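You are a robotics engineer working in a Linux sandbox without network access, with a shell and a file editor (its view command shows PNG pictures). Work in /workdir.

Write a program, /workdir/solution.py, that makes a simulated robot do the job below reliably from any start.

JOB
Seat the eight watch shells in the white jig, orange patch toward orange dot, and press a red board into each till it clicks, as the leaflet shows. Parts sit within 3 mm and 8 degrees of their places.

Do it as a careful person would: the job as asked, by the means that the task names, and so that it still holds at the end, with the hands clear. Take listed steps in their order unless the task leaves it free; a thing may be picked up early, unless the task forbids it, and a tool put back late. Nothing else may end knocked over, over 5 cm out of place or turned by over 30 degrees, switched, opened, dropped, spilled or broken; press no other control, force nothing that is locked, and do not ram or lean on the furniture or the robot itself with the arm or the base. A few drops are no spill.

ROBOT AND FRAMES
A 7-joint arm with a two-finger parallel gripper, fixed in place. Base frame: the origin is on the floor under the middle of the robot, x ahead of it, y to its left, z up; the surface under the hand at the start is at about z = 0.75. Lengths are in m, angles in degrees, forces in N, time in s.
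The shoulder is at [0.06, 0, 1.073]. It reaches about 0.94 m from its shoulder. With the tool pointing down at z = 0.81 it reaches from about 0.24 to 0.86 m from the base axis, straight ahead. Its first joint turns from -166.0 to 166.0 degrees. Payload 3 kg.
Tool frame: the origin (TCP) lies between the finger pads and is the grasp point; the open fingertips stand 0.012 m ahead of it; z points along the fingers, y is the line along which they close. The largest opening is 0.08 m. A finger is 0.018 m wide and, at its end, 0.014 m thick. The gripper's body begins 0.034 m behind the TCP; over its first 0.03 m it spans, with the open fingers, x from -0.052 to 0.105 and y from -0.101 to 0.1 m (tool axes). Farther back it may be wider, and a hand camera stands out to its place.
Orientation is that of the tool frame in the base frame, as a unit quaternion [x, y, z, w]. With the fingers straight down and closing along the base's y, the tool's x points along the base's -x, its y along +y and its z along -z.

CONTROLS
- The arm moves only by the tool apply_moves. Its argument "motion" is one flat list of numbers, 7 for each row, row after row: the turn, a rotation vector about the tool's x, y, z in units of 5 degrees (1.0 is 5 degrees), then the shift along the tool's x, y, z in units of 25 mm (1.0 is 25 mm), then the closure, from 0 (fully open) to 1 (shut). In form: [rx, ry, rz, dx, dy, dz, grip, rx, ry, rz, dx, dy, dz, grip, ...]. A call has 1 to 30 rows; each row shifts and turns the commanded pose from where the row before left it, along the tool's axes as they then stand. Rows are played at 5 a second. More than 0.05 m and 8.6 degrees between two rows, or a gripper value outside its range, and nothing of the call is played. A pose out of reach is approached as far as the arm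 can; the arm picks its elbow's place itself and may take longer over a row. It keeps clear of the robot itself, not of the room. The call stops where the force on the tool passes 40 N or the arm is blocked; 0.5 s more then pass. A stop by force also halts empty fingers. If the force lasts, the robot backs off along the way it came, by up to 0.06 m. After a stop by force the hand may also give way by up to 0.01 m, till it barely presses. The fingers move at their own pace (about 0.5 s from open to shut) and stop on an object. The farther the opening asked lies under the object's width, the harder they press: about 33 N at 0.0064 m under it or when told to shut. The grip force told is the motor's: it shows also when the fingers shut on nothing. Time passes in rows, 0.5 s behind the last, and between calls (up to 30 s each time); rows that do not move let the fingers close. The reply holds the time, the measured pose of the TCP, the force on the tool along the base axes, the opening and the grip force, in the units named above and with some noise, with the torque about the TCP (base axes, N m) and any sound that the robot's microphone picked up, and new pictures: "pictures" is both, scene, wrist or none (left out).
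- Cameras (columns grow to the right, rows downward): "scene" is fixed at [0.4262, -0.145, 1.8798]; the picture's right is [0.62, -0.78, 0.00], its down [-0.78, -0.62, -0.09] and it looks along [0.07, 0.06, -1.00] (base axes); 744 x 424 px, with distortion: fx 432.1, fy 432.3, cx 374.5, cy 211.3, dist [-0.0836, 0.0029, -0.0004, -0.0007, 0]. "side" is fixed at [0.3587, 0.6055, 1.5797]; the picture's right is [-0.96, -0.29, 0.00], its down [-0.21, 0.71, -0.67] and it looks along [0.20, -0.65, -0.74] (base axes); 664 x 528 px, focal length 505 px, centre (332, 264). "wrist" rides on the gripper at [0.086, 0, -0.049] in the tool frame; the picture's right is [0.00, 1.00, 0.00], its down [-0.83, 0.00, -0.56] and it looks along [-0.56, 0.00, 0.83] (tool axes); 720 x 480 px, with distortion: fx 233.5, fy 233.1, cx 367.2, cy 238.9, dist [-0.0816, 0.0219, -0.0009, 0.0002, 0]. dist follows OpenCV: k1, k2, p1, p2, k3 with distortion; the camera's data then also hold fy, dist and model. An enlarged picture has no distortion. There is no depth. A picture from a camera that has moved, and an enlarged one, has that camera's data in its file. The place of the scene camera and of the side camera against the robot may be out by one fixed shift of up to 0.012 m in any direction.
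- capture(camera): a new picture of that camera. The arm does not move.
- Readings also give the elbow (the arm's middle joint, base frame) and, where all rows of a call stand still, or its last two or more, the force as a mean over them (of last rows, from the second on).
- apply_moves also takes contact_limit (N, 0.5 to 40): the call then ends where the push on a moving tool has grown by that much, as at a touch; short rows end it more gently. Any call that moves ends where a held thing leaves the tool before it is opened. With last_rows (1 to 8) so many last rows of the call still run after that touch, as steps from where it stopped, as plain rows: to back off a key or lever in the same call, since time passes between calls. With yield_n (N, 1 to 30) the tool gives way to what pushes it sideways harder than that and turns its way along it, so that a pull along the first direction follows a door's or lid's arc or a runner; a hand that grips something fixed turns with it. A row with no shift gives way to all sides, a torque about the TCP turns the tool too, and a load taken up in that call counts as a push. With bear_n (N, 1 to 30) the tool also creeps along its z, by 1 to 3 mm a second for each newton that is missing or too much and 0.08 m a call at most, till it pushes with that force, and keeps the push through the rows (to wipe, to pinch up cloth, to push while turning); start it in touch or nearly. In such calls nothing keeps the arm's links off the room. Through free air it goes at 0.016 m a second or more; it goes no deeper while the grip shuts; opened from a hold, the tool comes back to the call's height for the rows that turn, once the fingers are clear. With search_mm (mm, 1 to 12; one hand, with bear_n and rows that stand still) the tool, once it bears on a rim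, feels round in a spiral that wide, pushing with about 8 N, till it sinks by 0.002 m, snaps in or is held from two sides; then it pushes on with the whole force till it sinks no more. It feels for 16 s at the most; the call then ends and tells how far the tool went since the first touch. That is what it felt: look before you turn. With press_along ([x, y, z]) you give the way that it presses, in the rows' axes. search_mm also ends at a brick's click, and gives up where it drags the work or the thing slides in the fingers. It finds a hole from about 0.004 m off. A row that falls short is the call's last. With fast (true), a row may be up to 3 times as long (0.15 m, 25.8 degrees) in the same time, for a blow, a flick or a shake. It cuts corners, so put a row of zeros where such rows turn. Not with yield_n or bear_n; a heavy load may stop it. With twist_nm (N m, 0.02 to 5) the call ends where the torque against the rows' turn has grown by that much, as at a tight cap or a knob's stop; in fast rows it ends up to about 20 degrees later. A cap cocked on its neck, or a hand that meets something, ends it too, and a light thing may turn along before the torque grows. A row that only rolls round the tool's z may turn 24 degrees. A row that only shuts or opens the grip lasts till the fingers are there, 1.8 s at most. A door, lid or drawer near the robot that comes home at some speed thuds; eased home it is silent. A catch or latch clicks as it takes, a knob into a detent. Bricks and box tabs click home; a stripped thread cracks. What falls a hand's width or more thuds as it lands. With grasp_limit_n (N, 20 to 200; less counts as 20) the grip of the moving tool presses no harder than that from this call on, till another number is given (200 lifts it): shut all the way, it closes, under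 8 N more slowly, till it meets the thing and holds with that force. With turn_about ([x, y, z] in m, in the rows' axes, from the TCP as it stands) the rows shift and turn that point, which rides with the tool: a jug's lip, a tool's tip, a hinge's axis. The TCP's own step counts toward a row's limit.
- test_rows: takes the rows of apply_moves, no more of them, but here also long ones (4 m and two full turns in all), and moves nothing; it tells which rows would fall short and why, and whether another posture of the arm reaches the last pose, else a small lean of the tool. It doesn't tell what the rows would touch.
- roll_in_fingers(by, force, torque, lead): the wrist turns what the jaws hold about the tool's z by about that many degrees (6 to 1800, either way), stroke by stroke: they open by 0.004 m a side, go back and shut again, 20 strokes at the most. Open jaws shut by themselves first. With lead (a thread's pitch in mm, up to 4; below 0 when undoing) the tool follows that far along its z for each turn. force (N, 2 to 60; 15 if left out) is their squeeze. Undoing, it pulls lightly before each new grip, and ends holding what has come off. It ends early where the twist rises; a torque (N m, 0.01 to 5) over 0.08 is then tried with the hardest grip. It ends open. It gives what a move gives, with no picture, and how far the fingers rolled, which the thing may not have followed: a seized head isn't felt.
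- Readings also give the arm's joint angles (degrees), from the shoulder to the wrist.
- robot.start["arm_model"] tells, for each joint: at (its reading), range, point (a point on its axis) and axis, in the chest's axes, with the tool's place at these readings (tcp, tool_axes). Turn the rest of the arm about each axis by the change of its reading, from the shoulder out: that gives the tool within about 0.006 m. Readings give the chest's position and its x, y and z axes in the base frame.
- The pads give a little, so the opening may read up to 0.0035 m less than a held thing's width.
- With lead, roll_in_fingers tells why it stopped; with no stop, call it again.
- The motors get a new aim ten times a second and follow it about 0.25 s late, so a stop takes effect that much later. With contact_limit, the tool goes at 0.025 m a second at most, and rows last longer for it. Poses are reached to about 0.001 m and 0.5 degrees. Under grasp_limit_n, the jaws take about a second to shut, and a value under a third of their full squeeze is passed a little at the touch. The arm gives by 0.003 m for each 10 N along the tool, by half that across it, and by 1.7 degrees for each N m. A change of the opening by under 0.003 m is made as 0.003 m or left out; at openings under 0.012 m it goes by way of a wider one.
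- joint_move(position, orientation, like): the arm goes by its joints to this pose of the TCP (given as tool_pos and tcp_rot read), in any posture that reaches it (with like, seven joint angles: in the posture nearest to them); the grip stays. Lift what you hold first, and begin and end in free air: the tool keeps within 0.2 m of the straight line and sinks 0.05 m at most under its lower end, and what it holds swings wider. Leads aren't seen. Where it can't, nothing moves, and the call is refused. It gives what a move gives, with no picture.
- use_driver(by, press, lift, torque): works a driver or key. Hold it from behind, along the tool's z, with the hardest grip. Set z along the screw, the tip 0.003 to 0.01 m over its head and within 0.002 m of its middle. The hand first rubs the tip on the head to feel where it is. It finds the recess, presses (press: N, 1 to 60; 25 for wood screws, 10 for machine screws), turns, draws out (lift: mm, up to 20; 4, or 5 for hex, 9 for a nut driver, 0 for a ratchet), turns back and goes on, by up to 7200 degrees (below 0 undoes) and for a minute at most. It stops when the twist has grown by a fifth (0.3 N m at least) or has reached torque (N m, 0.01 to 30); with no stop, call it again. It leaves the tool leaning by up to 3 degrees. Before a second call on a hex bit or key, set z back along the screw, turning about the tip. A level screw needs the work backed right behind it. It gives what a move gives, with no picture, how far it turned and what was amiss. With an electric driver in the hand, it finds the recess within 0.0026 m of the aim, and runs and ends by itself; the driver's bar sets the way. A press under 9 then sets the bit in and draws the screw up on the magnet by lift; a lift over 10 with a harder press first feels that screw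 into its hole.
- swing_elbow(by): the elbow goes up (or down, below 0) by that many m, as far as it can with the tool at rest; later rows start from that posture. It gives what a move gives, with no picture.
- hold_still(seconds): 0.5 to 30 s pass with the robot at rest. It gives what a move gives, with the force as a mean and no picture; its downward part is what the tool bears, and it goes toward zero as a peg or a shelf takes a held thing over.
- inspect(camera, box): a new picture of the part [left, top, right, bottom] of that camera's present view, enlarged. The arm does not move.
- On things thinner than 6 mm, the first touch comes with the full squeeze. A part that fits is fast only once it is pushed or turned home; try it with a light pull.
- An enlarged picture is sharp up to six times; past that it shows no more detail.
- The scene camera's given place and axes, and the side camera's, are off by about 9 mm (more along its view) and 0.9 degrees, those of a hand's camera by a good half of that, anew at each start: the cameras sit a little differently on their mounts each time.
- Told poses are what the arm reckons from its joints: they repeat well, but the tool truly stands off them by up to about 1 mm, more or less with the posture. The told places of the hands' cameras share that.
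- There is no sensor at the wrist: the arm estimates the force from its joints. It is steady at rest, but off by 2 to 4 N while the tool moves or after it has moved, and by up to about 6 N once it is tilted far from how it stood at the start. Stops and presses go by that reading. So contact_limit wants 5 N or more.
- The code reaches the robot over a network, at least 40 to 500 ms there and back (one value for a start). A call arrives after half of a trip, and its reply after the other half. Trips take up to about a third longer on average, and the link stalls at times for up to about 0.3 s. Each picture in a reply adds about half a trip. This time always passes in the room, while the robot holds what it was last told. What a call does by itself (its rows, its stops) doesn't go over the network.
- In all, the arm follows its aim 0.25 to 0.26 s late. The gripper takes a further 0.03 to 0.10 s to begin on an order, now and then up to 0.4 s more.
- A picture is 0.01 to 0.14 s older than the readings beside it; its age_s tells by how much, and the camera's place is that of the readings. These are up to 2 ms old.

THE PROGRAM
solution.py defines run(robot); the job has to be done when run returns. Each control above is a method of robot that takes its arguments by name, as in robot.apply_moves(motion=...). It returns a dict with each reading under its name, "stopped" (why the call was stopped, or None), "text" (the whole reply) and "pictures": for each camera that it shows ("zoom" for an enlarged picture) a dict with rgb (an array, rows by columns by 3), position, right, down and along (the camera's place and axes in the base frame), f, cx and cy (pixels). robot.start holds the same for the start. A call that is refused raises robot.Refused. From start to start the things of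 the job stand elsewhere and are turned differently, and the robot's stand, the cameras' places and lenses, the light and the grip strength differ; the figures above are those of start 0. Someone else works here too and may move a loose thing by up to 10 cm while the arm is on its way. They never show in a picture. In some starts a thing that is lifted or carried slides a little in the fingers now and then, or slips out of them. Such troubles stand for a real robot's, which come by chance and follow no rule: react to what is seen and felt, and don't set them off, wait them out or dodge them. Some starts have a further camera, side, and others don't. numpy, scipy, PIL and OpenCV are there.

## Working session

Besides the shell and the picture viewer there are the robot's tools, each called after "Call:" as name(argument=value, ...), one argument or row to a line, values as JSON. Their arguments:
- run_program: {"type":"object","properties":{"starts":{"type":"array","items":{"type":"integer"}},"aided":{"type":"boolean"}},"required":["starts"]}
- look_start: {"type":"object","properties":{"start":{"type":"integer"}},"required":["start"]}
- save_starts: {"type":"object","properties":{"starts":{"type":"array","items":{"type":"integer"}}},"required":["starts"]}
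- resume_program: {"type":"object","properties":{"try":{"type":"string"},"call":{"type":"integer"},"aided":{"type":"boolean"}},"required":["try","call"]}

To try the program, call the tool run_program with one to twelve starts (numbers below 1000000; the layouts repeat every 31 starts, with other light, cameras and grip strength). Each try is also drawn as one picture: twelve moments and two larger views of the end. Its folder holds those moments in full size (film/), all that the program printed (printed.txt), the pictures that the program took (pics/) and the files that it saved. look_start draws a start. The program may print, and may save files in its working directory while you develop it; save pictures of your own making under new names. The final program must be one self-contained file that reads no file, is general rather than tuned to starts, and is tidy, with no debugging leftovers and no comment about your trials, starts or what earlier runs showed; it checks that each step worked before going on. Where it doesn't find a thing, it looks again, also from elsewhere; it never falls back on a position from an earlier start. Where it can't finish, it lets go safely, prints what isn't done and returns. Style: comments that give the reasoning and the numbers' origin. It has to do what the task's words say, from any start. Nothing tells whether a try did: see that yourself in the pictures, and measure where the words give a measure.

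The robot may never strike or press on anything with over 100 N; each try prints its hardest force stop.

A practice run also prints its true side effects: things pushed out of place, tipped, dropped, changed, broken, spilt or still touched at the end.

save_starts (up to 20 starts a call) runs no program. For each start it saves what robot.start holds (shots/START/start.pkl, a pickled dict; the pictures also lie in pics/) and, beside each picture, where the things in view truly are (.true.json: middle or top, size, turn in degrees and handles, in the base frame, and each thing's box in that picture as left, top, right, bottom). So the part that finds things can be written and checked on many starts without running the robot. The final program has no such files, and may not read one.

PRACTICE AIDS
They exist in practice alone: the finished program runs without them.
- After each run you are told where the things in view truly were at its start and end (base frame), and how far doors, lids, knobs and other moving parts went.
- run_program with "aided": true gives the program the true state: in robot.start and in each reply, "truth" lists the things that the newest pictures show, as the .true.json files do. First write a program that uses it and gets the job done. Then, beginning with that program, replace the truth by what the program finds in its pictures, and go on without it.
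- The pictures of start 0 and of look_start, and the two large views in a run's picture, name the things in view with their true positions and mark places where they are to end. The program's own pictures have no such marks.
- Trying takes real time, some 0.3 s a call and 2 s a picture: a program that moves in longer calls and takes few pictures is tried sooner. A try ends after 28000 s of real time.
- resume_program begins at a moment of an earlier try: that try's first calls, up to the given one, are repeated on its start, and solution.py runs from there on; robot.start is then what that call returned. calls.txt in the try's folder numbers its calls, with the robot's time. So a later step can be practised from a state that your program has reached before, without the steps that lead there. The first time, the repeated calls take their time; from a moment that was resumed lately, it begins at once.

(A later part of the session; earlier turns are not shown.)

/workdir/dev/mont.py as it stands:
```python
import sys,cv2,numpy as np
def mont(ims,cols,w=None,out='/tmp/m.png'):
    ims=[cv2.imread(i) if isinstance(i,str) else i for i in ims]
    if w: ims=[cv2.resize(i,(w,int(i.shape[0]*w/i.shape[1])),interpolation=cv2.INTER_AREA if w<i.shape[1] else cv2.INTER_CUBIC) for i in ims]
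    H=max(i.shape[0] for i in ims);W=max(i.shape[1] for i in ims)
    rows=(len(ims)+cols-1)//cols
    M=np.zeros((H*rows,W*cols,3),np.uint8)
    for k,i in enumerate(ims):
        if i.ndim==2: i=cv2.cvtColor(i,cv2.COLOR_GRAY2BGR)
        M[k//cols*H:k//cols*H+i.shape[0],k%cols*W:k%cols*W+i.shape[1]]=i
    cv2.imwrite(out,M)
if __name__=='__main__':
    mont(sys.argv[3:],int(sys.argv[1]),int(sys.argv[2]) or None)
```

```bash
cd /workdir && cat src/d_job.py; cat dev/debug.py
```

```text
# ---------------------------------------------------------------- the job

HOVER = 55 * MM  # From this far back the camera sees a part whole, past the fingertips.


def hand_points(opening, kind=None, held=None):
    """Points on the hand and on what it holds, in the tool's frame."""
    load = [carry(held, kind.body)] if kind else []
    return np.vstack([HAND_POINTS, finger_points(opening)] + load)


class Job:
    def __init__(self, robot):
        self.robot, self.arm = robot, Arm(robot)
        self.grips = {kind: all_grips(kind) for kind in (SHELL, BOARD)}
        self.jig = self.terrain = None
        self.home = self.arm.tool
        self.parts = []           # All that are known, but for the one in the hand.
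        self.load = None          # The part in the hand, posed in the tool's frame.
        self.failed_grips = []    # Tool poses that were tried in vain.
        self.surveys = 0
        self.surveyed = False     # Whether the loose parts lie where they were last seen.

    # ------------------------------------------------------------ getting about

    def hand(self):
        load = (self.load.kind, self.load.pose) if self.load else ()
        return hand_points(self.arm.opening, *load)

    def heights(self, without=None):
        return self.terrain.with_parts([part for part in self.parts if part is not without])

    def travel(self, goal):
        """Go up, across and down to a pose. The way is kept low, so that a part that slips
        falls only a few cm, but over anything loose, which may have been moved."""
        arm, points = self.arm, self.hand()
        heights = cv2.dilate(np.maximum(self.heights(), self.terrain.table + 0.04), np.ones((21, 21)))
        straight = np.array([arm.aim] + line(arm.aim, goal, 0.025, arm.whole_turns(goal)))
        bulge = np.sin(np.linspace(0, np.pi, len(straight)))[:, None] * self.jig[:3, 1]
        routes = []
        for bow in (0, -0.06, 0.06, -0.14, 0.14):  # To get round the leaflet or the robot's base.
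            route = pose(place=bow * bulge) @ straight
            swept = carry(route, points)
            lifts = (self.terrain.under(swept, heights) - swept[..., 2]).max(axis=1) + 0.008
            route[:, 2, 3] = np.maximum(route[:, 2, 3], (route[:, 2, 3] + lifts).max())
            cost = 300 * abs(bow) + 600 * ramp(lifts.max()) + np.minimum(strain(route), 2000).mean()
            routes.append((cost, list(route)))
        route = min(routes, key=lambda entry: entry[0])[1]
        corners = [arm.aim, route[0], *route, route[-1], goal, goal]  # Doubled where it turns.
        arm.run_through([row for a, b in zip(corners, corners[1:]) for row in line(a, b, 0.035)])
        arm.raise_elbow()

    def rise(self, by=0.045):
        self.arm.move(shift(z=by) @ self.arm.tool)

    # ------------------------------------------------------------ looking

    def find_jig(self):
        """Find the jig, first toward the table's middle as the scene camera shows it, and
        calibrate the wrist camera on it."""
        arm = self.arm
        scene = View(self.robot.capture(camera="scene")["pictures"]["scene"])
        table = blobs(colours(scene.rgb)["table"], 3000)
        middle = np.median(scene.on_plane(np.vstack(table)[::20], TABLE_Z), axis=0) if table \
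            else arm.tool[:3, 3]
        for turn, reach in ((0, 0.53), (0, 0.44), (25, 0.5), (-25, 0.5), (50, 0.5), (-50, 0.5)):
            goal = (shift(*SHOULDER[:2]) @ spin("z", heading(middle - SHOULDER) + turn)
                    @ shift(reach, 0, TABLE_Z + 0.24) @ DOWN)
            arm.run_through(line(arm.aim, goal, 0.035, arm.whole_turns(goal)) + [goal])
            jig = spot_jig(arm.picture())
            if jig is not None:
                break
        else:
            raise Trouble("the jig isn't to be seen")
        self.jig, self.terrain = jig, Terrain(jig)
        # Turns about the vertical show the camera's sideways error, leans its error in height.
        views = []
        for yaw, pitch, roll, height in ((90, 0, 18, 0.11), (90, 0, -18, 0.11), (180, 25, 0, 0.13),
                                         (170, 0, 0, 0.13), (90, 0, 0, 0.11), (10, 25, 0, 0.13),
                                         (0, 0, 0, 0.07)):
            self.travel(jig @ shift(z=height) @ spin("z", yaw) @ DOWN @ spin("y", pitch) @ spin("x", roll))
            views.append(arm.picture())
        arm.correction, self.jig = calibrate(views, jig)
        self.terrain = Terrain(self.jig)
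        self.home = self.jig @ shift(0, -0.1, 0.3) @ spin("z", 90) @ DOWN

    def look_at(self, kind, point, tries=2):
        """The pose of a part of this kind near a point, from close by, or None. Glare or a
        battery may hide it, so each further try is from another side."""
        tools = np.concatenate([shift(*point) @ spin("z", np.arange(0, 360, 15)) @ DOWN @ shift(x, 0, -z)
                                for x, z in ((0, 0.12), (0.07, 0.13), (0.15, 0.2))])
        heights, points = self.heights(), self.hand()
        costs = (strain(tools) + 300 * norm(tools[:, :3, 3] - point, axis=1)
                 + 0.05 * angle(tools[:, :3, 0], self.arm.tool[:3, 0]))
        for _ in range(tries):
            index, _ = cheapest(
                costs, lambda i: 20 * self.terrain.crowding(carry(tools[i], points), heights))
            if index is None:
                break
            self.travel(tools[index])
            share, frame = search(self.arm.close_up(point, 0.04), kind, point, 0.025)
            if share > GOOD_FIT:
                return frame
            costs += 100 * (angle(tools[:, :3, 0], tools[index, :3, 0]) < 80)
        return None

    def survey(self):
        """Map the table from above, and look closely at all that may be a loose part."""
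        self.arm.open(FULL_OPENING)
        # The fingers pass over the leaflet's top. Each survey is from somewhat other places.
        aside, back = ((0, 0.1), (0.05, 0.15), (-0.05, 0.06))[self.surveys % 3]
        self.surveys += 1
        views = []
        for x in (0, -0.3, 0.3):
            self.travel(self.jig @ shift(x + aside, -back, 0.36) @ spin("z", 90) @ DOWN)
            views.append(self.arm.picture())
        self.terrain = Terrain(self.jig, views)
        self.parts = [part for part in self.parts if part.nest is not None]
        # Of several sightings of one thing, that from the nearest camera is kept.
        sightings = sorted(((norm(point - view.pose[:3, 3]), kind, point) for view in views
                            for kind, point in self.terrain.sightings(view)), key=lambda s: s[0])
        waiting = []
        for _, kind, point in sightings:
            if not any(kind is other and norm(point - place) < 0.022 for other, place in waiting):
                waiting.append((kind, point))
        while waiting:
            # Boards come first, since their dark pieces may have been taken for shells.
            waiting.sort(key=lambda s: (s[0] is SHELL, norm(s[1] - self.arm.tool[:3, 3])))
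            kind, point = waiting.pop(0)
            known = any(norm(part.body - point, axis=1).min() < 0.01 if kind is SHELL
                        else part.kind is BOARD and norm((part.place - point)[:2]) < 0.018
                        for part in self.parts)
            if not known and sum(part.kind is kind for part in self.parts) < len(NESTS):
                self.note(kind, self.look_at(kind, point))
        self.surveyed = True

    def note(self, kind, frame):
        """Enter a part that was seen at this pose, if any; gives its entry."""
        if frame is None:
            return None
        part = next((part for part in self.parts
                     if part.kind is kind and apart(part.pose, frame)[0] < 0.01), None)
        if part is None:
            part = Part(kind, frame)
            self.parts.append(part)
        part.pose = frame
        part.nest = next((nest for nest in range(len(NESTS)) if self.sits(kind, frame, nest)), None)
        return part

    def sits(self, kind, frame, nest):
        """Whether a part at this pose is down in that nest. The limits are its play there and
        the error of measuring; on a guide or a rim it would be 3.5 mm higher or tilted."""
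        local = inv(self.jig @ NESTS[nest] @ shift(z=kind.seat_z)) @ frame
        return (norm(local[:2, 3]) < 2.5 * MM and abs(local[2, 3]) < 1.8 * MM
                and tilt(local) < 3.5 and abs(heading(local[:3, 0])) < 7)

    def seated(self, kind, nest):
        return next((part for part in self.parts if part.kind is kind and part.nest == nest), None)

    def look_again(self, kind, guess, within=0.012):
        """The pose of a part that is in view from where the hand is, or None."""
        return locate(self.arm.close_up(guess[:3, 3], 0.02 + within), kind, guess, within)

    def check_load(self):
        """Measure how the part lies in the fingers; tells whether it was seen."""
        if not self.arm.holding:
            raise Trouble(f"the {self.load.kind.name} slipped out of the fingers")
        frame = self.look_again(self.load.kind, self.arm.tool @ self.load.pose, 0.015)
        if frame is not None:
            self.load.pose = inv(self.arm.tool) @ frame
        return frame is not None

    # ------------------------------------------------------------ taking and putting down

    def best_grip(self, part):
        """The best grip on a part as it lies, and its cost."""
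        grips, heights = self.grips[part.kind], self.heights(without=part)
        tools = part.pose @ np.array([grip.tool for grip in grips])
        costs = (np.array([grip.cost for grip in grips]) + 0.2 * (180 - tilt(tools))
                 + np.maximum(strain(tools), strain(tools @ shift(z=-HOVER))))
        for failed in self.failed_grips:
            costs += 35 * ((norm(tools[:, :3, 3] - failed[:3, 3], axis=1) < 0.012)
                           & (norm(tools[:, :3, :3] - failed[:3, :3], axis=(1, 2)) < 0.4))
        way_in = pose(place=np.outer((0, -0.012, -HOVER), UP))
        index, cost = cheapest(costs, lambda i: self.terrain.crowding(
            carry(tools[i] @ way_in, hand_points(grips[i].opening)).reshape(-1, 3), heights))
        # Lifting it would throw over a part that leans on it, so that one should go first.
        for other in self.parts:
            if other is not part and norm(other.place - part.place) < 0.07:
                gaps = other.body[:, None] - part.body
                over = gaps[norm(gaps[..., :2], axis=2) < 3 * MM, 2]
                cost += 300 * (len(over) > 0 and over.mean() > 0)
        return (None if index is None else grips[index]), cost

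    def pick(self, parts):
        """Take the easiest of these parts and lift it."""
        arm = self.arm
        part, (grip, _) = min(((part, self.best_grip(part)) for part in parts), key=lambda p: p[1][1])
        for _ in range(3):
            if grip is None:
                raise Trouble(f"no grip reaches the {part.kind.name} at {part.place.round(2)}")
            arm.open(grip.opening)
            self.failed_grips.append(part.pose @ grip.tool)  # Struck off again if it works.
            self.travel(part.pose @ grip.tool @ shift(z=-HOVER))
            self.failed_grips.pop()
            frame = self.look_again(part.kind, part.pose)
            if frame is None:
                frame = self.look_at(part.kind, part.place)
            if frame is None or apart(frame, part.pose)[0] > 6 * MM:
                raise Trouble(f"the {part.kind.name} is no longer where it was")
            part.pose = frame
            grip, _ = self.best_grip(part)
            if grip and apart(arm.tool, part.pose @ grip.tool)[1] < 15:
                break
        if grip is None:
            raise Trouble(f"no grip reaches the {part.kind.name} at {part.place.round(2)}")
        tool = part.pose @ grip.tool
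        self.failed_grips.append(tool)
        if abs(arm.opening - grip.opening) > MM:
            arm.open(grip.opening)
        distance, turn = apart(arm.tool, tool @ shift(z=-HOVER))
        if distance > 6 * MM or turn > 4:
            self.travel(tool @ shift(z=-HOVER))
        arm.move(tool @ shift(z=-0.02))
        if arm.feel(tool) > 2 * MM:
            raise Trouble(f"the hand touched something on its way to the {part.kind.name}")
        arm.open(0)
        if not arm.holding or abs(arm.opening - grip.width) > 3 * MM:
            arm.open(grip.opening)
            raise Trouble(f"the fingers didn't get hold of the {part.kind.name}")
        self.failed_grips.pop()
        self.parts.remove(part)
        self.load = Part(part.kind, grip.held)
        arm.move(shift(z=0.008) @ arm.tool, step=2 * MM)
        self.rise(0.025)

    def release(self):
        """Let go and draw back; gives the pose that the part should have."""
        frame = self.arm.tool @ self.load.pose
        self.arm.open(self.arm.opening + 2 * self.load.kind.play)
        self.load = None
        self.arm.move(self.arm.tool @ shift(z=-0.015), step=4 * MM)
        self.arm.move(self.arm.aim @ shift(z=0.015 - HOVER))
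        return frame

    def set_aside(self):
        """Put the part in the hand on a free spot of the table, where it is easy to take."""
        kind, terrain, heights = self.load.kind, self.terrain, self.heights()
        free = cv2.distanceTransform(np.uint8(heights < terrain.table + MM), cv2.DIST_L2, 5) * MM
        # The table reaches 350 mm in front of the jig and 550 to its sides.
        spots = carry(self.jig, lattice(range(-420, 421, 20), range(-280, 101, 20), [-PLATE / MM]))
        spots = spots[terrain.under(spots, free) > 0.052]
        frames = (pose(self.jig[:3, :3], spots)[:, None] @ spin("z", np.arange(0, 360, 45))).reshape(-1, 4, 4)
        tools, next_tools = frames @ inv(self.load.pose), frames @ shift(*kind.grip_at) @ DOWN
        costs = strain(tools) + 3 * strain(next_tools) + 0.02 * angle(frames[:, :3, 0], self.jig[:3, 0])
        costs += 40 * sum(norm(frames[:, :3, 3] - end[:3, 3], axis=1) for end in (self.jig, self.arm.tool))
        points, next_points = self.hand(), hand_points(0.04) - (0, 0, kind.grip_depth)
        index, _ = cheapest(costs, lambda i: 5 * terrain.crowding(
            np.vstack([carry(tools[i], points), carry(next_tools[i], next_points)]) + 4 * MM * UP, heights))
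        if index is None:
            raise Trouble(f"there is no spot to put the {kind.name} down")
        self.travel(shift(z=0.03) @ tools[index])
        self.check_load()
        self.arm.move(shift(z=0.012) @ frames[index] @ inv(self.load.pose))
        self.arm.feel(frames[index] @ inv(self.load.pose), MM)
        frame = self.release()
        seen = self.look_again(kind, frame)
        part = self.note(kind, self.look_at(kind, frame[:3, 3]) if seen is None else seen)
        if part is None:
            raise Trouble(f"the {kind.name} isn't where it was put down")
        return part

    # ------------------------------------------------------------ assembling

    def fits_as_held(self, nest):
        """Whether the part can go in as it is held: the hand about upright, its fingers in
        the gaps of the nest, and the camera on the side from which it sees part and seat."""
        tool = NESTS[nest] @ shift(z=self.load.kind.seat_z) @ inv(self.load.pose)
        return (angle(tool[:3, 1], np.array([0, 1, 0])) < 15 and tilt(tool) > 152
                and np.isfinite(strain(self.jig @ tool) + self.terrain.crowding(
                    carry(self.jig @ tool, hand_points(self.arm.opening + 6 * MM)), self.heights())))

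    def find_seat(self, kind, nest):
        """Where the part has to go, measured in the posture that will put it there: the arm's
        errors of up to 1 mm change with its posture, and the fits have no more play than that."""
        seat = self.jig @ NESTS[nest]
        # Up and back, so that the part in the hand doesn't hide its seat.
        self.travel(seat @ shift(0.022, 0, 0.055) @ inv(self.load.pose))
        if kind is SHELL:
            view = self.arm.picture()
            floor = sample(view.rgb, view.project(carry(seat, lattice(range(-16, 13, 2), range(-14, 15, 2), [0])))[None])
            if np.mean(colours(floor)["pale"] & (floor[..., 1] > 0.5 * floor[..., 1].max())) < 0.9:
                raise Trouble("something lies in the nest")
            dots = [(n, pixel) for n, pixel in measure_dots(view, self.jig)
                    if norm(DOTS[n] - DOTS[nest]) < 0.11]
            # The pull toward no shift is a dot's error, 0.15 mm, over the arm's, 0.6 mm.
            fit = least_squares(lambda x: np.r_[dot_misses(view, shift(*x * MM) @ self.jig, dots), x / 4],
                                np.zeros(3))
            return shift(*fit.x * MM) @ seat
        shell = self.seated(SHELL, nest)
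        frame = self.look_again(SHELL, shell.pose, 0.008)
        if frame is None or not self.sits(SHELL, frame, nest):
            shell.nest = None
            raise Trouble("the shell isn't free in its nest")
        return levelled(frame) @ shift(*BOARD_AIM)

    def put_in(self, nest):
        """Lower the part in the hand into its nest and let go of it there."""
        arm, kind = self.arm, self.load.kind
        seat = self.find_seat(kind, nest)
        for _ in range(4):
            arm.move(shift(z=0.013) @ seat @ inv(self.load.pose))
            if not (self.check_load() and self.fits_as_held(nest)):
                break
            # Rims and guides stand 4 mm over the seat; the last correction is made above them.
            arm.move(shift(z=0.007) @ seat @ inv(self.load.pose), step=2 * MM)
            arm.feel(seat @ inv(self.load.pose), MM, force=7)
            if not self.check_load():
                break
            local = inv(seat) @ arm.tool @ self.load.pose
            if local[2, 3] < 1.3 * MM and tilt(local) < 3:
                part = self.note(kind, self.look_again(kind, self.release(), 0.008))
                if part is None or part.nest != nest:
                    raise Trouble(f"the {kind.name} didn't stay in its seat")
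                return
        raise Trouble(f"the {kind.name} doesn't go in as it is held")

    def press(self, board):
        """Press a board with the shut fingers until it clicks."""
        arm = self.arm
        # The shut fingertips are 26 x 18 mm and only fit lengthwise into the shell.
        on_top = shift(z=BOARD_TOP + TIP) @ spin("z", 90) @ DOWN
        self.travel(shift(z=0.045) @ levelled(board.pose) @ on_top)
        arm.open(0)
        nest, frame = board.nest, self.look_again(BOARD, board.pose, 0.008)
        if frame is None or not self.sits(BOARD, frame, nest):
            board.nest = None
            raise Trouble("the board doesn't lie in its shell")
        touch = levelled(frame) @ on_top
        arm.move(shift(z=0.005) @ touch)
        arm.heard, idle = "", arm.reading["ft_force"][2]
        # The arm gives by 1 mm for 2 to 3 N. Push fits take up to 25 N; it stops itself at 40.
        for depth in np.arange(2, 20, 1.5) * MM:
            free = arm.follow(line(arm.aim, shift(z=-depth) @ touch, 1.6 * MM), pressing=True)
            board.clicked = "snap" in arm.heard or "click" in arm.heard
            if board.clicked or not free or arm.reading["ft_force"][2] - idle > 33:
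                break
        arm.move(shift(z=0.03) @ touch, step=6 * MM)
        if not board.clicked:
            raise Trouble("the board didn't click")

    def loose(self, kind=None):
        return [part for part in self.parts if part.nest is None and kind in (None, part.kind)]

    def in_the_way(self):
        """Loose parts on the plate, or where the last batteries and the fingers stand out over it."""
        return [part for part in self.loose() if np.any(np.all(
            abs(carry(inv(self.jig), part.body)[:, :2] - (0.008, 0)) < (0.142, 0.076), axis=1))]

    def is_done(self, kind, nest):
        part = self.seated(kind, nest)
        return part is not None and (kind is SHELL or part.clicked)

    def fill(self, kind, nest):
        """Get a part of this kind into that nest; a board is also pressed home."""
        if not self.surveyed:
            self.survey()
        for _ in range(len(self.in_the_way())):
            self.pick(self.in_the_way())
            self.check_load()
            self.set_aside()
        if not self.seated(kind, nest):
            choice = self.loose(kind)
            if not choice:
                raise Trouble(f"no loose {kind.name} is to be seen")
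            for _ in range(3):
                self.pick(choice)
                if self.check_load() and self.fits_as_held(nest):
                    break
                choice = [self.set_aside()]
            else:
                raise Trouble(f"the {kind.name} can't be held as it has to go in")
            self.put_in(nest)
        if kind is BOARD:
            self.press(self.seated(BOARD, nest))

    def check_nests(self):
        """Look at each finished module once more."""
        for board in [part for part in self.parts if part.clicked]:
            frame = self.look_at(BOARD, board.place, tries=3)
            if frame is None or not self.sits(BOARD, frame, board.nest):
                self.parts.remove(board)
                raise Trouble("a board has left its seat")

    def free_hand(self):
        """After a mishap: put down what is held, and draw the hand back."""
        arm = self.arm
        try:
            self.rise(0.03)
            if abs(arm.reading["joint angles"][4]) > 110 or arm.reading["joint angles"][5] < 3:
                arm.unwind(self.home)  # The wrist has flipped over.
            if self.load and arm.holding:
                self.check_load()
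                self.set_aside()
        except (Trouble, self.robot.Refused) as trouble:
            print(f"While freeing the hand: {trouble}.")
            if self.load and arm.holding:  # Down where it is, until it touches.
                arm.feel(shift(z=self.terrain.table - arm.tool[2, 3]) @ arm.tool, force=6)
                arm.open(arm.opening + 8 * MM)
                arm.follow(line(arm.aim, arm.aim @ shift(z=-HOVER), 5 * MM))
        self.load = None

    def work(self):
        """Go through the leaflet's steps; gives those that are left."""
        steps = [(SHELL, 0), (BOARD, 0), *product((SHELL, BOARD), range(1, len(NESTS)))]
        failures, calibrated = Counter(), False
        while sum(failures.values()) < 30:
            step = next(((kind, nest) for kind, nest in steps
                         if not self.is_done(kind, nest) and failures[kind, nest] < 6
                         and (kind is SHELL or self.seated(SHELL, nest))), None)
            try:
                if not calibrated:
                    self.find_jig()
                    calibrated = True
                if step is None:
                    self.check_nests()
                    self.travel(self.home)
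                    break
                self.fill(*step)
            except (Trouble, self.robot.Refused) as trouble:
                print(f"Trouble: {trouble}.")
                failures[step] += 1
                self.surveyed = False
                self.free_hand()
        return [step for step in steps if not self.is_done(*step)]


def run(robot):
    left = Job(robot).work()
    if left:
        print("Not done:", ", ".join(f"{kind.name} in nest {nest + 1}" for kind, nest in left))
    else:
        print("All eight shells are seated, and each board has clicked home.")


# ======== practice-only logging ========
import time as _time, traceback as _tb, pickle as _pk
np.set_printoptions(suppress=True, linewidth=200)
_J = []
def _t(): return '%6.1f' % _J[0].arm.reading['time_s'] if _J else ''
def _p(T): return 'None' if T is None else '%s yaw %.1f tilt %.1f' % ((T[:3,3]*1000).round(1), heading(T[:3,0]), tilt(T))
_N = [0]
def _wrap(cls, name, after=None, before=None):
    f = getattr(cls, name) if isinstance(cls, type) else cls[name]
    def g(*a, **k):
        if before: print(_t(), '#%d' % _N[0], name, '>', before(*a, **k))
        r = f(*a, **k)
        if after:
            s = after(r, *a, **k)
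            if s is not None: print(_t(), '#%d' % _N[0], '  ', name, s)
        return r
    if isinstance(cls, type): setattr(cls, name, g)
    else: cls[name] = g
_S = [0]
_rf = refine
def refine(*a, **k):
    r = _rf(*a, **k); _S[0] = max(_S[0], r[0]); return r
def _share():
    s = _S[0]; _S[0] = 0; return 'share %.2f' % s
_wrap(Job, '__init__', lambda r, s, robot: _J.append(s))
_wrap(Job, 'fill', before=lambda s, k, n: '======== %s %d' % (k.name, n))
_wrap(Job, 'look_at', lambda r, s, k, p, **kw: '%s near %s: %s %s' % (k.name, p.round(3), _p(r), _share()))
_wrap(Job, 'look_again', lambda r, s, k, g, *a: '%s: %s %s | vs guess %s' % (k.name, _p(r), _share(), '' if r is None else _p(inv(g) @ r)))
_wrap(Job, 'pick', lambda r, s, parts: 'held %s w %.1f joints %s' % (_p(inv(s.load.pose) @ DOWN), s.arm.opening*1000, s.arm.reading['joint angles']))
_wrap(Job, 'set_aside', lambda r, s: _p(r.pose), before=lambda s: 'ASIDE')
_wrap(Job, 'find_seat', lambda r, s, k, n: 'vs nest ' + _p(inv(s.jig @ NESTS[n]) @ r) + str(s.arm.reading['joint angles']))
_wrap(Job, 'note', lambda r, s, k, f: None if r is None or r.nest is None else 'IN NEST %d %s %s' % (r.nest, k.name, _p(inv(s.jig @ NESTS[r.nest]) @ f)))
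def _sv(r, s):
    h = s.heights(); cv2.imwrite('map%d.png' % s.surveys, np.uint8(np.clip((h - s.terrain.table) * 7000 + 30, 0, 255))[::-1])
    _pk.dump(dict(jig=s.jig, corr=s.arm.correction, heights=cv2.imencode('.png', np.uint16(s.terrain.heights*10000))[1], parts=[(p.kind.name, p.pose, p.nest) for p in s.parts]), open('survey%d.pkl' % s.surveys, 'wb'))
    return 'SURVEY blue %s leaflet %s parts %s' % ([_p(b) for b in s.terrain.blue], None if s.terrain.leaflet is None else s.terrain.leaflet[:2].round(3).tolist(), Counter(p.kind.name for p in s.parts))
_wrap(Job, 'survey', _sv)
_wrap(Arm, 'feel', lambda r, s, g, *a, **k: 'left %s F %s %s' % (((s.tool[:3,3]-g[:3,3])*1000).round(1), s.reading['ft_force'], s.reading['stopped'] or ''))
def _fo(r, s, poses, pressing=False, **k):
    R = s.reading
    if R['stopped'] or R.get('heard'): return 'stopped=%s heard=%s F %s at %s j %s' % (R['stopped'], R.get('heard'), R['ft_force'], R['tool_pos'], R['joint angles'])
_wrap(Arm, 'follow', _fo)
_wrap(globals(), 'spot_jig', lambda r, v: _p(r))
def _cal(r, views, jig):
    out = 'corr %s %s jig %s' % (Rotation.from_matrix(r[0][:3,:3]).as_rotvec(degrees=True).round(2), (r[0][:3,3]*1000).round(2), _p(r[1]))
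    for v in views:
        d = measure_dots(v, r[1]); m = dot_misses(v, r[1], d).reshape(-1, 2)
        out += '\n      %d dots' % len(d) + ('' if not d else ' mean %s sd %s' % (m.mean(0).round(2), m.std(0).round(2)))
    return out
_wrap(globals(), 'calibrate', _cal)
class _R:
    def __init__(s, r): s.r = r; s.start = r.start; s.Refused = r.Refused
    def __getattr__(s, n):
        def f(**k):
            _N[0] += 1; return getattr(s.r, n)(**k)
        return f
_run = run
def run(robot):
    t = _time.time(); c = _time.process_time()
    _run(_R(robot)); print('real', round(_time.time() - t), 'cpu', round(_time.process_time() - c))
```

```bash
cd /workdir && ls; ls runs shots dev; cat dev/sv.py dev/pc.py dev/ov.py; ls runs/008_start1 | head -30
```

```text
dev
mk.sh
pics
runs
shots
solution.py
src
start0
dev:
base.py
cal.py
debug.py
exp1.py
fitm.py
joint.py
mont.py
ov.py
pc.py
sol.py
sv.py
t1.py
tv.py

runs:
002_start1
003_start0
004_start1
005_start1
006_start1
007_start1
008_start1
009_start1

shots:
0
1
10
11
12
13
14
15
2
3
4
5
6
7
8
9
import sys,glob,pickle; sys.path.insert(0,'/workdir/dev')
from sol import *
from cal import load; from mont import mont
np.set_printoptions(suppress=True,linewidth=200)
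def survey_views(run):
    d=pickle.load(open(run+'/survey1.pkl','rb'))
    vs=[View(p,d['corr']) for p in map(load,sorted(glob.glob(run+'/pics/*wrist.png'),key=lambda f:int(f.split('/')[-1].split('_')[0]))[1:]) if p['position'][2]>1.15]
    return d,vs
if __name__=='__main__':
    d,vs=survey_views(sys.argv[1]);k=int(sys.argv[2]) if len(sys.argv)>2 else 0;vs=vs[3*k:3*k+3]
    t=Terrain(d['jig'],vs);ims=[];ms=[]
    for v in vs:
        im=cv2.resize(np.uint8(v.rgb[:330,:,::-1]),None,fx=1.3,fy=1.3)
        for k,p in t.sightings(v): cv2.circle(im,tuple((v.project(p)*1.3).astype(int)),16,(0,255,255) if k is SHELL else (255,0,255),1)
        soft=cv2.GaussianBlur(v.rgb,(0,0),0.7)[:330];m=colours(soft);br=soft.max(2)
        M=np.zeros(soft.shape,np.uint8);M[m['table']]=(80,80,0);M[m['blue']]=(200,0,0);M[m['pale']]=200;M[br<0.55*np.median(br[m['table']])]=0;M[m['red']]=(0,0,255);M[m['orange']]=(0,160,255)
        ims+=[im,cv2.resize(M,None,fx=1.3,fy=1.3,interpolation=0)]
    mont(ims,2)
import sys,glob; sys.path.insert(0,'/workdir/dev')
from mont import mont
def pics(run):
    "call number -> picture file"
    fs=sorted([f for f in glob.glob(run+'/pics/*.png') if not f.split('/')[-1].startswith('000_')],key=lambda f:int(f.split('/')[-1].split('_')[0]))
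    cs=[int(l.split()[0]) for l in open(run+'/calls.txt') if l.split()[-1] in('inspect','capture')]
    assert len(fs)==len(cs),(len(fs),len(cs))
    return dict(zip(cs,fs))
def R(n): return glob.glob('/workdir/runs/%03d_*'%int(n))[0]
if __name__=='__main__':
    P=pics(R(sys.argv[1])); L=[P[int(c)] for c in sys.argv[2:]]; mont(L,min(3,len(L)),560)
import sys,glob,pickle,inspect,time; sys.path.insert(0,'/workdir/dev')
import sol as A
from sol import *
from cal import load; from mont import mont; from pc import pics,R
np.set_printoptions(suppress=True,linewidth=200)
src=inspect.getsource(A.refine).replace("    return share, frame","    return share, frame, dict(points=points,found=found,across=across,clear=clear,miss=miss,per_mm=per_mm,eye=eye,normals=normals)").replace("def refine","def refine2")
exec(src,A.__dict__)
def P_(T): return 'None' if T is None else '%s yaw %.1f tilt %.1f' % ((T[:3,3]*1000).round(1), heading(T[:3,0]), tilt(T))
def overlay(v,k,T,half=0.026):
    s,T,d=A.refine2(v,k,T,(0.45,)); c=v.project(T[:3,3]+[0,0,.004]); h=half*v.scale(T[:3,3]); z=300/h
    M=np.array([[z,0,300-z*c[0]],[0,z,250-z*c[1]]]); im=cv2.warpAffine(v.rgb[...,::-1].astype(np.uint8),M,(600,500),flags=cv2.INTER_CUBIC)
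    for u,f,cl,m in zip(v.project(carry(T,d['points'])),d['found'],d['clear'],d['miss']):
        ok=cl and abs(m)<max(.12*d['per_mm'],.8); u=tuple(np.round(M@[*u,1]).astype(int)); f=tuple(np.round(M@[*f,1]).astype(int))
        cv2.circle(im,u,2,(0,255,0) if ok else (0,255,255) if cl else (255,0,255),-1)
        if cl: cv2.line(im,u,f,(255,255,0),1)
    cv2.putText(im,'%.2f'%s,(5,20),0,.7,(255,255,255),2)
    return im
def V(run,call):
    r=R(run); return View(load(pics(r)[call]),pickle.load(open(r+'/survey1.pkl','rb'))['corr'])
calls.txt
film
film.png
map1.png
map10.png
map11.png
map12.png
map13.png
map14.png
map2.png
map3.png
map4.png
map5.png
map6.png
map7.png
map8.png
map9.png
pics
printed.txt
solution.py
survey1.pkl
survey10.pkl
survey11.pkl
survey12.pkl
survey13.pkl
survey14.pkl
survey2.pkl
survey3.pkl
survey4.pkl
survey5.pkl
```

```bash
cd /workdir && python3 dev/sv.py runs/008_start1 1; head -c 9000 runs/008_start1/printed.txt
```

```text
   4.1 #3    spot_jig [612.8  52.8 762. ] yaw -90.2 tilt 0.0
  33.9 #19    calibrate corr [ 0.03 -0.15 -0.33] [ 0.71 -1.59 -2.21] jig [610.1  53.  761.8] yaw -89.9 tilt 0.0
      6 dots mean [-0.06 -0.06] sd [0.03 0.02]
      6 dots mean [ 0.01 -0.03] sd [0.03 0.07]
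      6 dots mean [-0.    0.01] sd [0.03 0.01]
      4 dots mean [-0.09  0.01] sd [0.03 0.05]
      6 dots mean [ 0.14 -0.02] sd [0.07 0.03]
      8 dots mean [-0.01 -0.01] sd [0.03 0.04]
      6 dots mean [0.02 0.11] sd [0.05 0.06]
  33.9 #19 fill > ======== shell 0
  58.1 #30    look_at board near [ 0.468 -0.214  0.758]: [ 463.3 -216.8  749.8] yaw 15.1 tilt 0.3 share 0.86
  61.4 #32    look_at board near [ 0.52  -0.106  0.758]: [ 518.8 -105.9  758.8] yaw -161.8 tilt 23.9 share 0.90
  64.7 #34    look_at board near [0.483 0.002 0.758]: [479.    0.3 750.4] yaw -16.2 tilt 0.1 share 0.90
  68.7 #36    look_at board near [ 0.625 -0.156  0.758]: [ 626.9 -157.3  751.9] yaw 78.2 tilt 7.4 share 0.88
  72.1 #38    look_at board near [ 0.738 -0.059  0.758]: [739.1 -65.  750.1] yaw 47.5 tilt 0.1 share 0.86
  76.2 #40    look_at board near [ 0.827 -0.28   0.758]: [ 829.7 -284.9  749.9] yaw 73.2 tilt 0.2 share 0.84
  79.2 #42    look_at board near [ 0.741 -0.373  0.758]: [ 737.4 -375.1  753.6] yaw -14.5 tilt 13.3 share 0.85
  83.1 #44    look_at board near [ 0.543 -0.342  0.758]: [ 542.  -340.1  764. ] yaw -132.0 tilt 26.8 share 0.89
  92.3 #48    look_at shell near [ 0.562 -0.103  0.758]: None share 0.34
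 100.0 #52    look_at shell near [ 0.633 -0.103  0.758]: None share 0.33
 111.4 #57    look_at shell near [0.607 0.309 0.758]: None share 0.19
 114.1 #59    look_at shell near [0.611 0.358 0.758]: [614.5 369.5 753.7] yaw 70.0 tilt 0.2 share 1.00
 116.9 #61    look_at shell near [0.672 0.367 0.758]: [665.7 347.2 753.9] yaw -104.0 tilt 0.1 share 1.00
 119.6 #63    look_at shell near [0.691 0.405 0.758]: [695.5 414.9 753.8] yaw -115.2 tilt 0.1 share 1.00
 122.4 #65    look_at shell near [0.648 0.456 0.758]: [644.2 437.7 753.6] yaw -124.5 tilt 0.1 share 1.00
 125.0 #67    look_at shell near [0.598 0.456 0.758]: [592.7 460.  753.7] yaw 55.7 tilt 0.2 share 1.00
 127.8 #69    look_at shell near [0.564 0.399 0.758]: [563.  392.3 753.9] yaw -115.8 tilt 0.1 share 1.00
 136.6 #74    look_at shell near [0.552 0.331 0.758]: None share 0.00
 143.5 #78    look_at shell near [0.508 0.349 0.758]: None share 0.00
 147.0 #80    look_at shell near [0.547 0.502 0.758]: [541.8 482.5 753.7] yaw -106.3 tilt 0.2 share 1.00
 147.0 #80    survey SURVEY blue ['[601.5 407.9 749.8] yaw 157.9 tilt 0.0', '[ 650.6 -274.9  749.8] yaw 180.0 tilt 0.0'] leaflet [[0.815, 0.262, 0.75], [0.819, -0.168, 0.75]] parts Counter({'board': 8, 'shell': 7})
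 152.8 #83    look_again shell: [592.8 460.1 753.8] yaw 55.7 tilt 0.2 share 0.98 | vs guess [ 0.1 -0.   0.2] yaw -0.0 tilt 0.3
 157.4 #85    feel left [ 0.2 -0.2 -0.2] F [-0.1, -1.5, 2.1] 
 162.3 #88    pick held [ 0.   0.  13.3] yaw 0.0 tilt 0.0 w 32.0 joints [48.4, 48.1, -9.0, 88.1, 9.2, 44.5, -20.0]
 162.3 #89    look_again shell: [592.7 459.8 786.4] yaw 55.7 tilt 0.2 share 0.98 | vs guess [-0.1  0.4 -0.1] yaw 0.1 tilt 0.2
 169.9 #92    find_seat vs nest [ 0.1  0.1 -0.2] yaw 0.0 tilt 0.0[23.4, 29.4, -10.3, 116.2, 9.1, 35.3, 97.0]
 171.9 #94    look_again shell: [645.  157.5 777.9] yaw -90.1 tilt 0.1 share 0.91 | vs guess [-0.1 -0.4 -0. ] yaw -0.0 tilt 0.1
 176.2 #96    feel left [0.3 0.1 0.2] F [0.7, 1.0, 1.7] 
 176.2 #97    look_again shell: [645.7 157.8 765.9] yaw -89.6 tilt 0.3 share 0.92 | vs guess [0.3 0.4 0. ] yaw -0.1 tilt 0.4
 181.5 #101    look_again shell: [645.7 158.  765.6] yaw -89.6 tilt 0.1 share 0.96 | vs guess [-0.2  0.  -0.3] yaw 0.0 tilt 0.4
 181.5 #101    note IN NEST 0 shell [ 0.   0.7 -0.3] yaw 0.3 tilt 0.1
 181.5 #101 fill > ======== board 0
 189.6 #105    look_again board: [ 462.9 -216.7  749.9] yaw 15.1 tilt 0.4 share 0.88 | vs guess [-0.3  0.2  0.1] yaw -0.0 tilt 0.5
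 194.4 #107    feel left [ 0.4 -0.2  0.5] F [-0.5, 0.2, 1.4] 
 199.6 #110    pick held [27.5  0.  20.9] yaw 0.0 tilt 6.0 w 16.4 joints [-20.2, 20.3, -5.0, 137.3, -4.9, 27.7, -35.4]
 199.6 #111    look_again board: [ 462.6 -217.2  783.8] yaw 16.3 tilt 3.7 share 0.88 | vs guess [-0.9  0.   0.5] yaw 1.4 tilt 3.2
 204.7 #113    look_again shell: [645.8 157.8 765.6] yaw -89.7 tilt 0.1 share 0.95 | vs guess [0.2 0.1 0. ] yaw -0.1 tilt 0.2
 204.7 #113    find_seat vs nest [0.4 0.7 4.9] yaw 0.3 tilt 0.0[19.4, 28.1, -9.6, 116.0, 14.1, 38.4, 90.7]
 206.8 #115    look_again board: [645.8 157.2 784.4] yaw -89.7 tilt 0.2 share 0.81 | vs guess [ 0.3  0.1 -0. ] yaw -0.1 tilt 0.1
 211.2 #117    feel left [-0.5  0.1  0.7] F [-0.6, 0.9, 2.0] 
 211.2 #118    look_again board: [645.4 157.8 771.1] yaw -89.6 tilt 0.5 share 0.83 | vs guess [ 0.1  0.1 -0.3] yaw 0.1 tilt 0.6
 216.5 #122    look_again board: [645.3 158.  770.2] yaw -89.6 tilt 0.6 share 0.87 | vs guess [-0.3 -0.1 -0.9] yaw 0.0 tilt 0.2
 216.5 #122    note IN NEST 0 board [0.  0.3 4.3] yaw 0.4 tilt 0.6
 223.0 #125    look_again board: [645.1 158.4 771.1] yaw -89.7 tilt 0.1 share 0.83 | vs guess [-0.4 -0.3  0.9] yaw -0.1 tilt 0.7
 232.3 #133    follow stopped=None heard=snap F [-4.5, -0.8, 21.4] at [0.6457, 0.1586, 0.7843] j [11.1, 36.2, 4.0, 113.3, -4.9, 30.6, 18.3]
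 234.7 #134 fill > ======== shell 1
 239.8 #137    look_again shell: [614.2 369.8 753.6] yaw 70.0 tilt 0.2 share 1.00 | vs guess [ 0.2  0.4 -0.1] yaw -0.0 tilt 0.1
 244.7 #139    feel left [0.3 0.  0.7] F [0.0, 0.1, 3.1] 
 249.6 #142    pick held [ 0.   0.  13.3] yaw 0.0 tilt 0.0 w 32.0 joints [17.3, 43.6, 18.0, 98.7, -19.5, 40.6, -24.3]
 249.6 #143    look_again shell: [614.1 369.5 787. ] yaw 70.0 tilt 0.3 share 0.95 | vs guess [-0.1  0.1 -0.6] yaw 0.1 tilt 0.3
 255.9 #145    find_seat vs nest [ 0.3  0.  -0.1] yaw 0.0 tilt 0.0[20.0, 28.1, -13.3, 118.8, 11.4, 34.0, 88.4]
 258.0 #147    look_again shell: [645.5  88.8 778.1] yaw -90.1 tilt 0.4 share 0.93 | vs guess [-0.6  0.3 -0.3] yaw -0.0 tilt 0.4
 262.0 #149    feel left [-0.4  0.4 -0.1] F [0.0, 0.5, 1.2] 
 262.0 #150    look_again shell: [644.7  87.8 765.6] yaw -90.1 tilt 0.2 share 0.91 | vs guess [ 0.3 -0.  -0. ] yaw -0.0 tilt 0.1
 267.3 #154    look_again shell: [644.8  87.7 766.5] yaw -90.1 tilt 0.2 share 0.94 | vs guess [0.1 0.1 0.9] yaw 0.0 tilt 0.0
 267.3 #154    note IN NEST 1 shell [ 0.3 -0.3  0.7] yaw -0.2 tilt 0.2
 267.3 #154 fill > ======== shell 2
 272.9 #157    look_again shell: [666.2 347.  753.5] yaw -104.1 tilt 0.2 share 0.99 | vs guess [ 0.1  0.6 -0.5] yaw -0.0 tilt 0.2
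 277.7 #159    feel left [-0.2 -0.7  0. ] F [-1.1, 0.8, 2.6] 
 282.8 #162    pick held [ 1.5  0.  14.9] yaw 0.0 tilt 12.0 w 32.0 joints [38.2, 44.4, -10.2, 96.8, 28.3, 33.8, 112.6]
 282.8 #163    look_again shell: [666.5 346.3 787.9] yaw -104.1 tilt 0.1 share 0.96 | vs guess [-0.   0.7 -0.5] yaw 0.2 tilt 0.3
 288.0 #165    find_seat vs nest [ 0.3  0.1 -0.2] yaw 0.0 tilt 0.0[9.7, 28.0, -12.2, 118.0, 29.2, 38.3, 65.3]
 290.0 #167    look_again shell: [644.4  17.5 778.9] yaw -90.0 tilt 0.2 share 0.92 | vs guess [ 0.  -0.4 -0.1] yaw -0.1 tilt 0.2
 294.2 #169    feel left [ 0.  -0.4  0.3] F [0.6, -0.2, 1.6] 
 294.2 #170    look_again shell: [645.6  17.6 766.1] yaw -90.1 tilt 0.3 share 0.88 | vs guess [-0.2  0.2  0.1] yaw -0.0 tilt 0.1
 299.5 #174    look_again shell: [645.6  17.6 765.7] yaw -89.9 tilt 0.3 share 0.97 | vs guess [-0.   0.1 -0.3] yaw 0.1 tilt 0.4
 299.5 #174    note IN NEST 2 shell [ 0.5  0.5 -0.1] yaw -0.0 tilt 0.3
 299.5 #174 fill > ======== shell 3
 306.2 #177    look_again shell: [696.1 414.7 753.5] yaw -115.2 tilt 0.2 share 0.99 | vs guess [-0.   0.6 -0.3] yaw 0.0 tilt 0.2
 310.9 #179    feel left [-0.2 -0.2 -0.5] F [-0.5, 0.2, 1.4] 
 315.6 #182    pick held [ 2.8  0.  15.9] yaw 0.0 tilt 24.0 w 32.0 joints [41.0, 51.6, -9.8, 86.9, 44.9, 27.3, 113.5]
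 315.6 #183    look_again shell: [697.  414.3 786.4] yaw -115.1 tilt 0.1 share 0.95 | vs guess [0.2 0.3 0.1] yaw -0.0 tilt 0.1
 321.8 #185    find_seat vs nest [ 0.  -0.2 -0.2] yaw 0.0 tilt 0.0[-0.1, 30.9, -13.0, 112.5, 40.7, 50.2, 48.4]
 323.8 #187    look_again shell: [645.3 -52.  778.1] yaw -89.8 tilt 0.2 share 0.94 | vs guess [ 0.1  0.  -0.2] yaw -0.0 tilt 0.2
 328.0 #189    feel left [-0.   0.4  0.7] F [0.7, 0.6, 1.1] 
 328.0 #190    look_again shell: [645.1 -51.5 766.5] yaw -89.8 tilt 0.3 share 0.96 | vs guess [-0.1  0.2  0.1] yaw 0.1 tilt 0.4
 333.4 #194    look_again shell: [645.  -51.7 765.7] yaw -89.8 tilt 0.2 share 0.97 | vs guess [ 0.2 -0.1 -0.9] yaw -0.0 tilt 0.2
 333.4 #194    note IN NEST 3 shell [-0.3 -0.3 -0.2] yaw 0.2 tilt 0.2
 333.4 #194 fill > ======== shell 4
 341.5 #197    look_again shell: [542.4 482.4 753.4] yaw -106.3 tilt 0.1 share 0.98 | vs guess [-0.1  0.6 -0.3] yaw 0.0 tilt 0.1
 346.3 #199    feel left [-0.1 -0.3  0.5] F [-1.4, 0.3, 1.8] 
 351.2 #202    pick held [ 2.2  0.  15.5] yaw 0.0 tilt 18.0 w 32.0 joints [61.3, 42.1, -16.5, 104.6, 48.0, 24.6, 114.5]
 351.2 #203    look_again shell: [543.  481.9 788. ] yaw -106.3 tilt 0.2 share 0.99 | vs guess [ 0.5  0.5
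```

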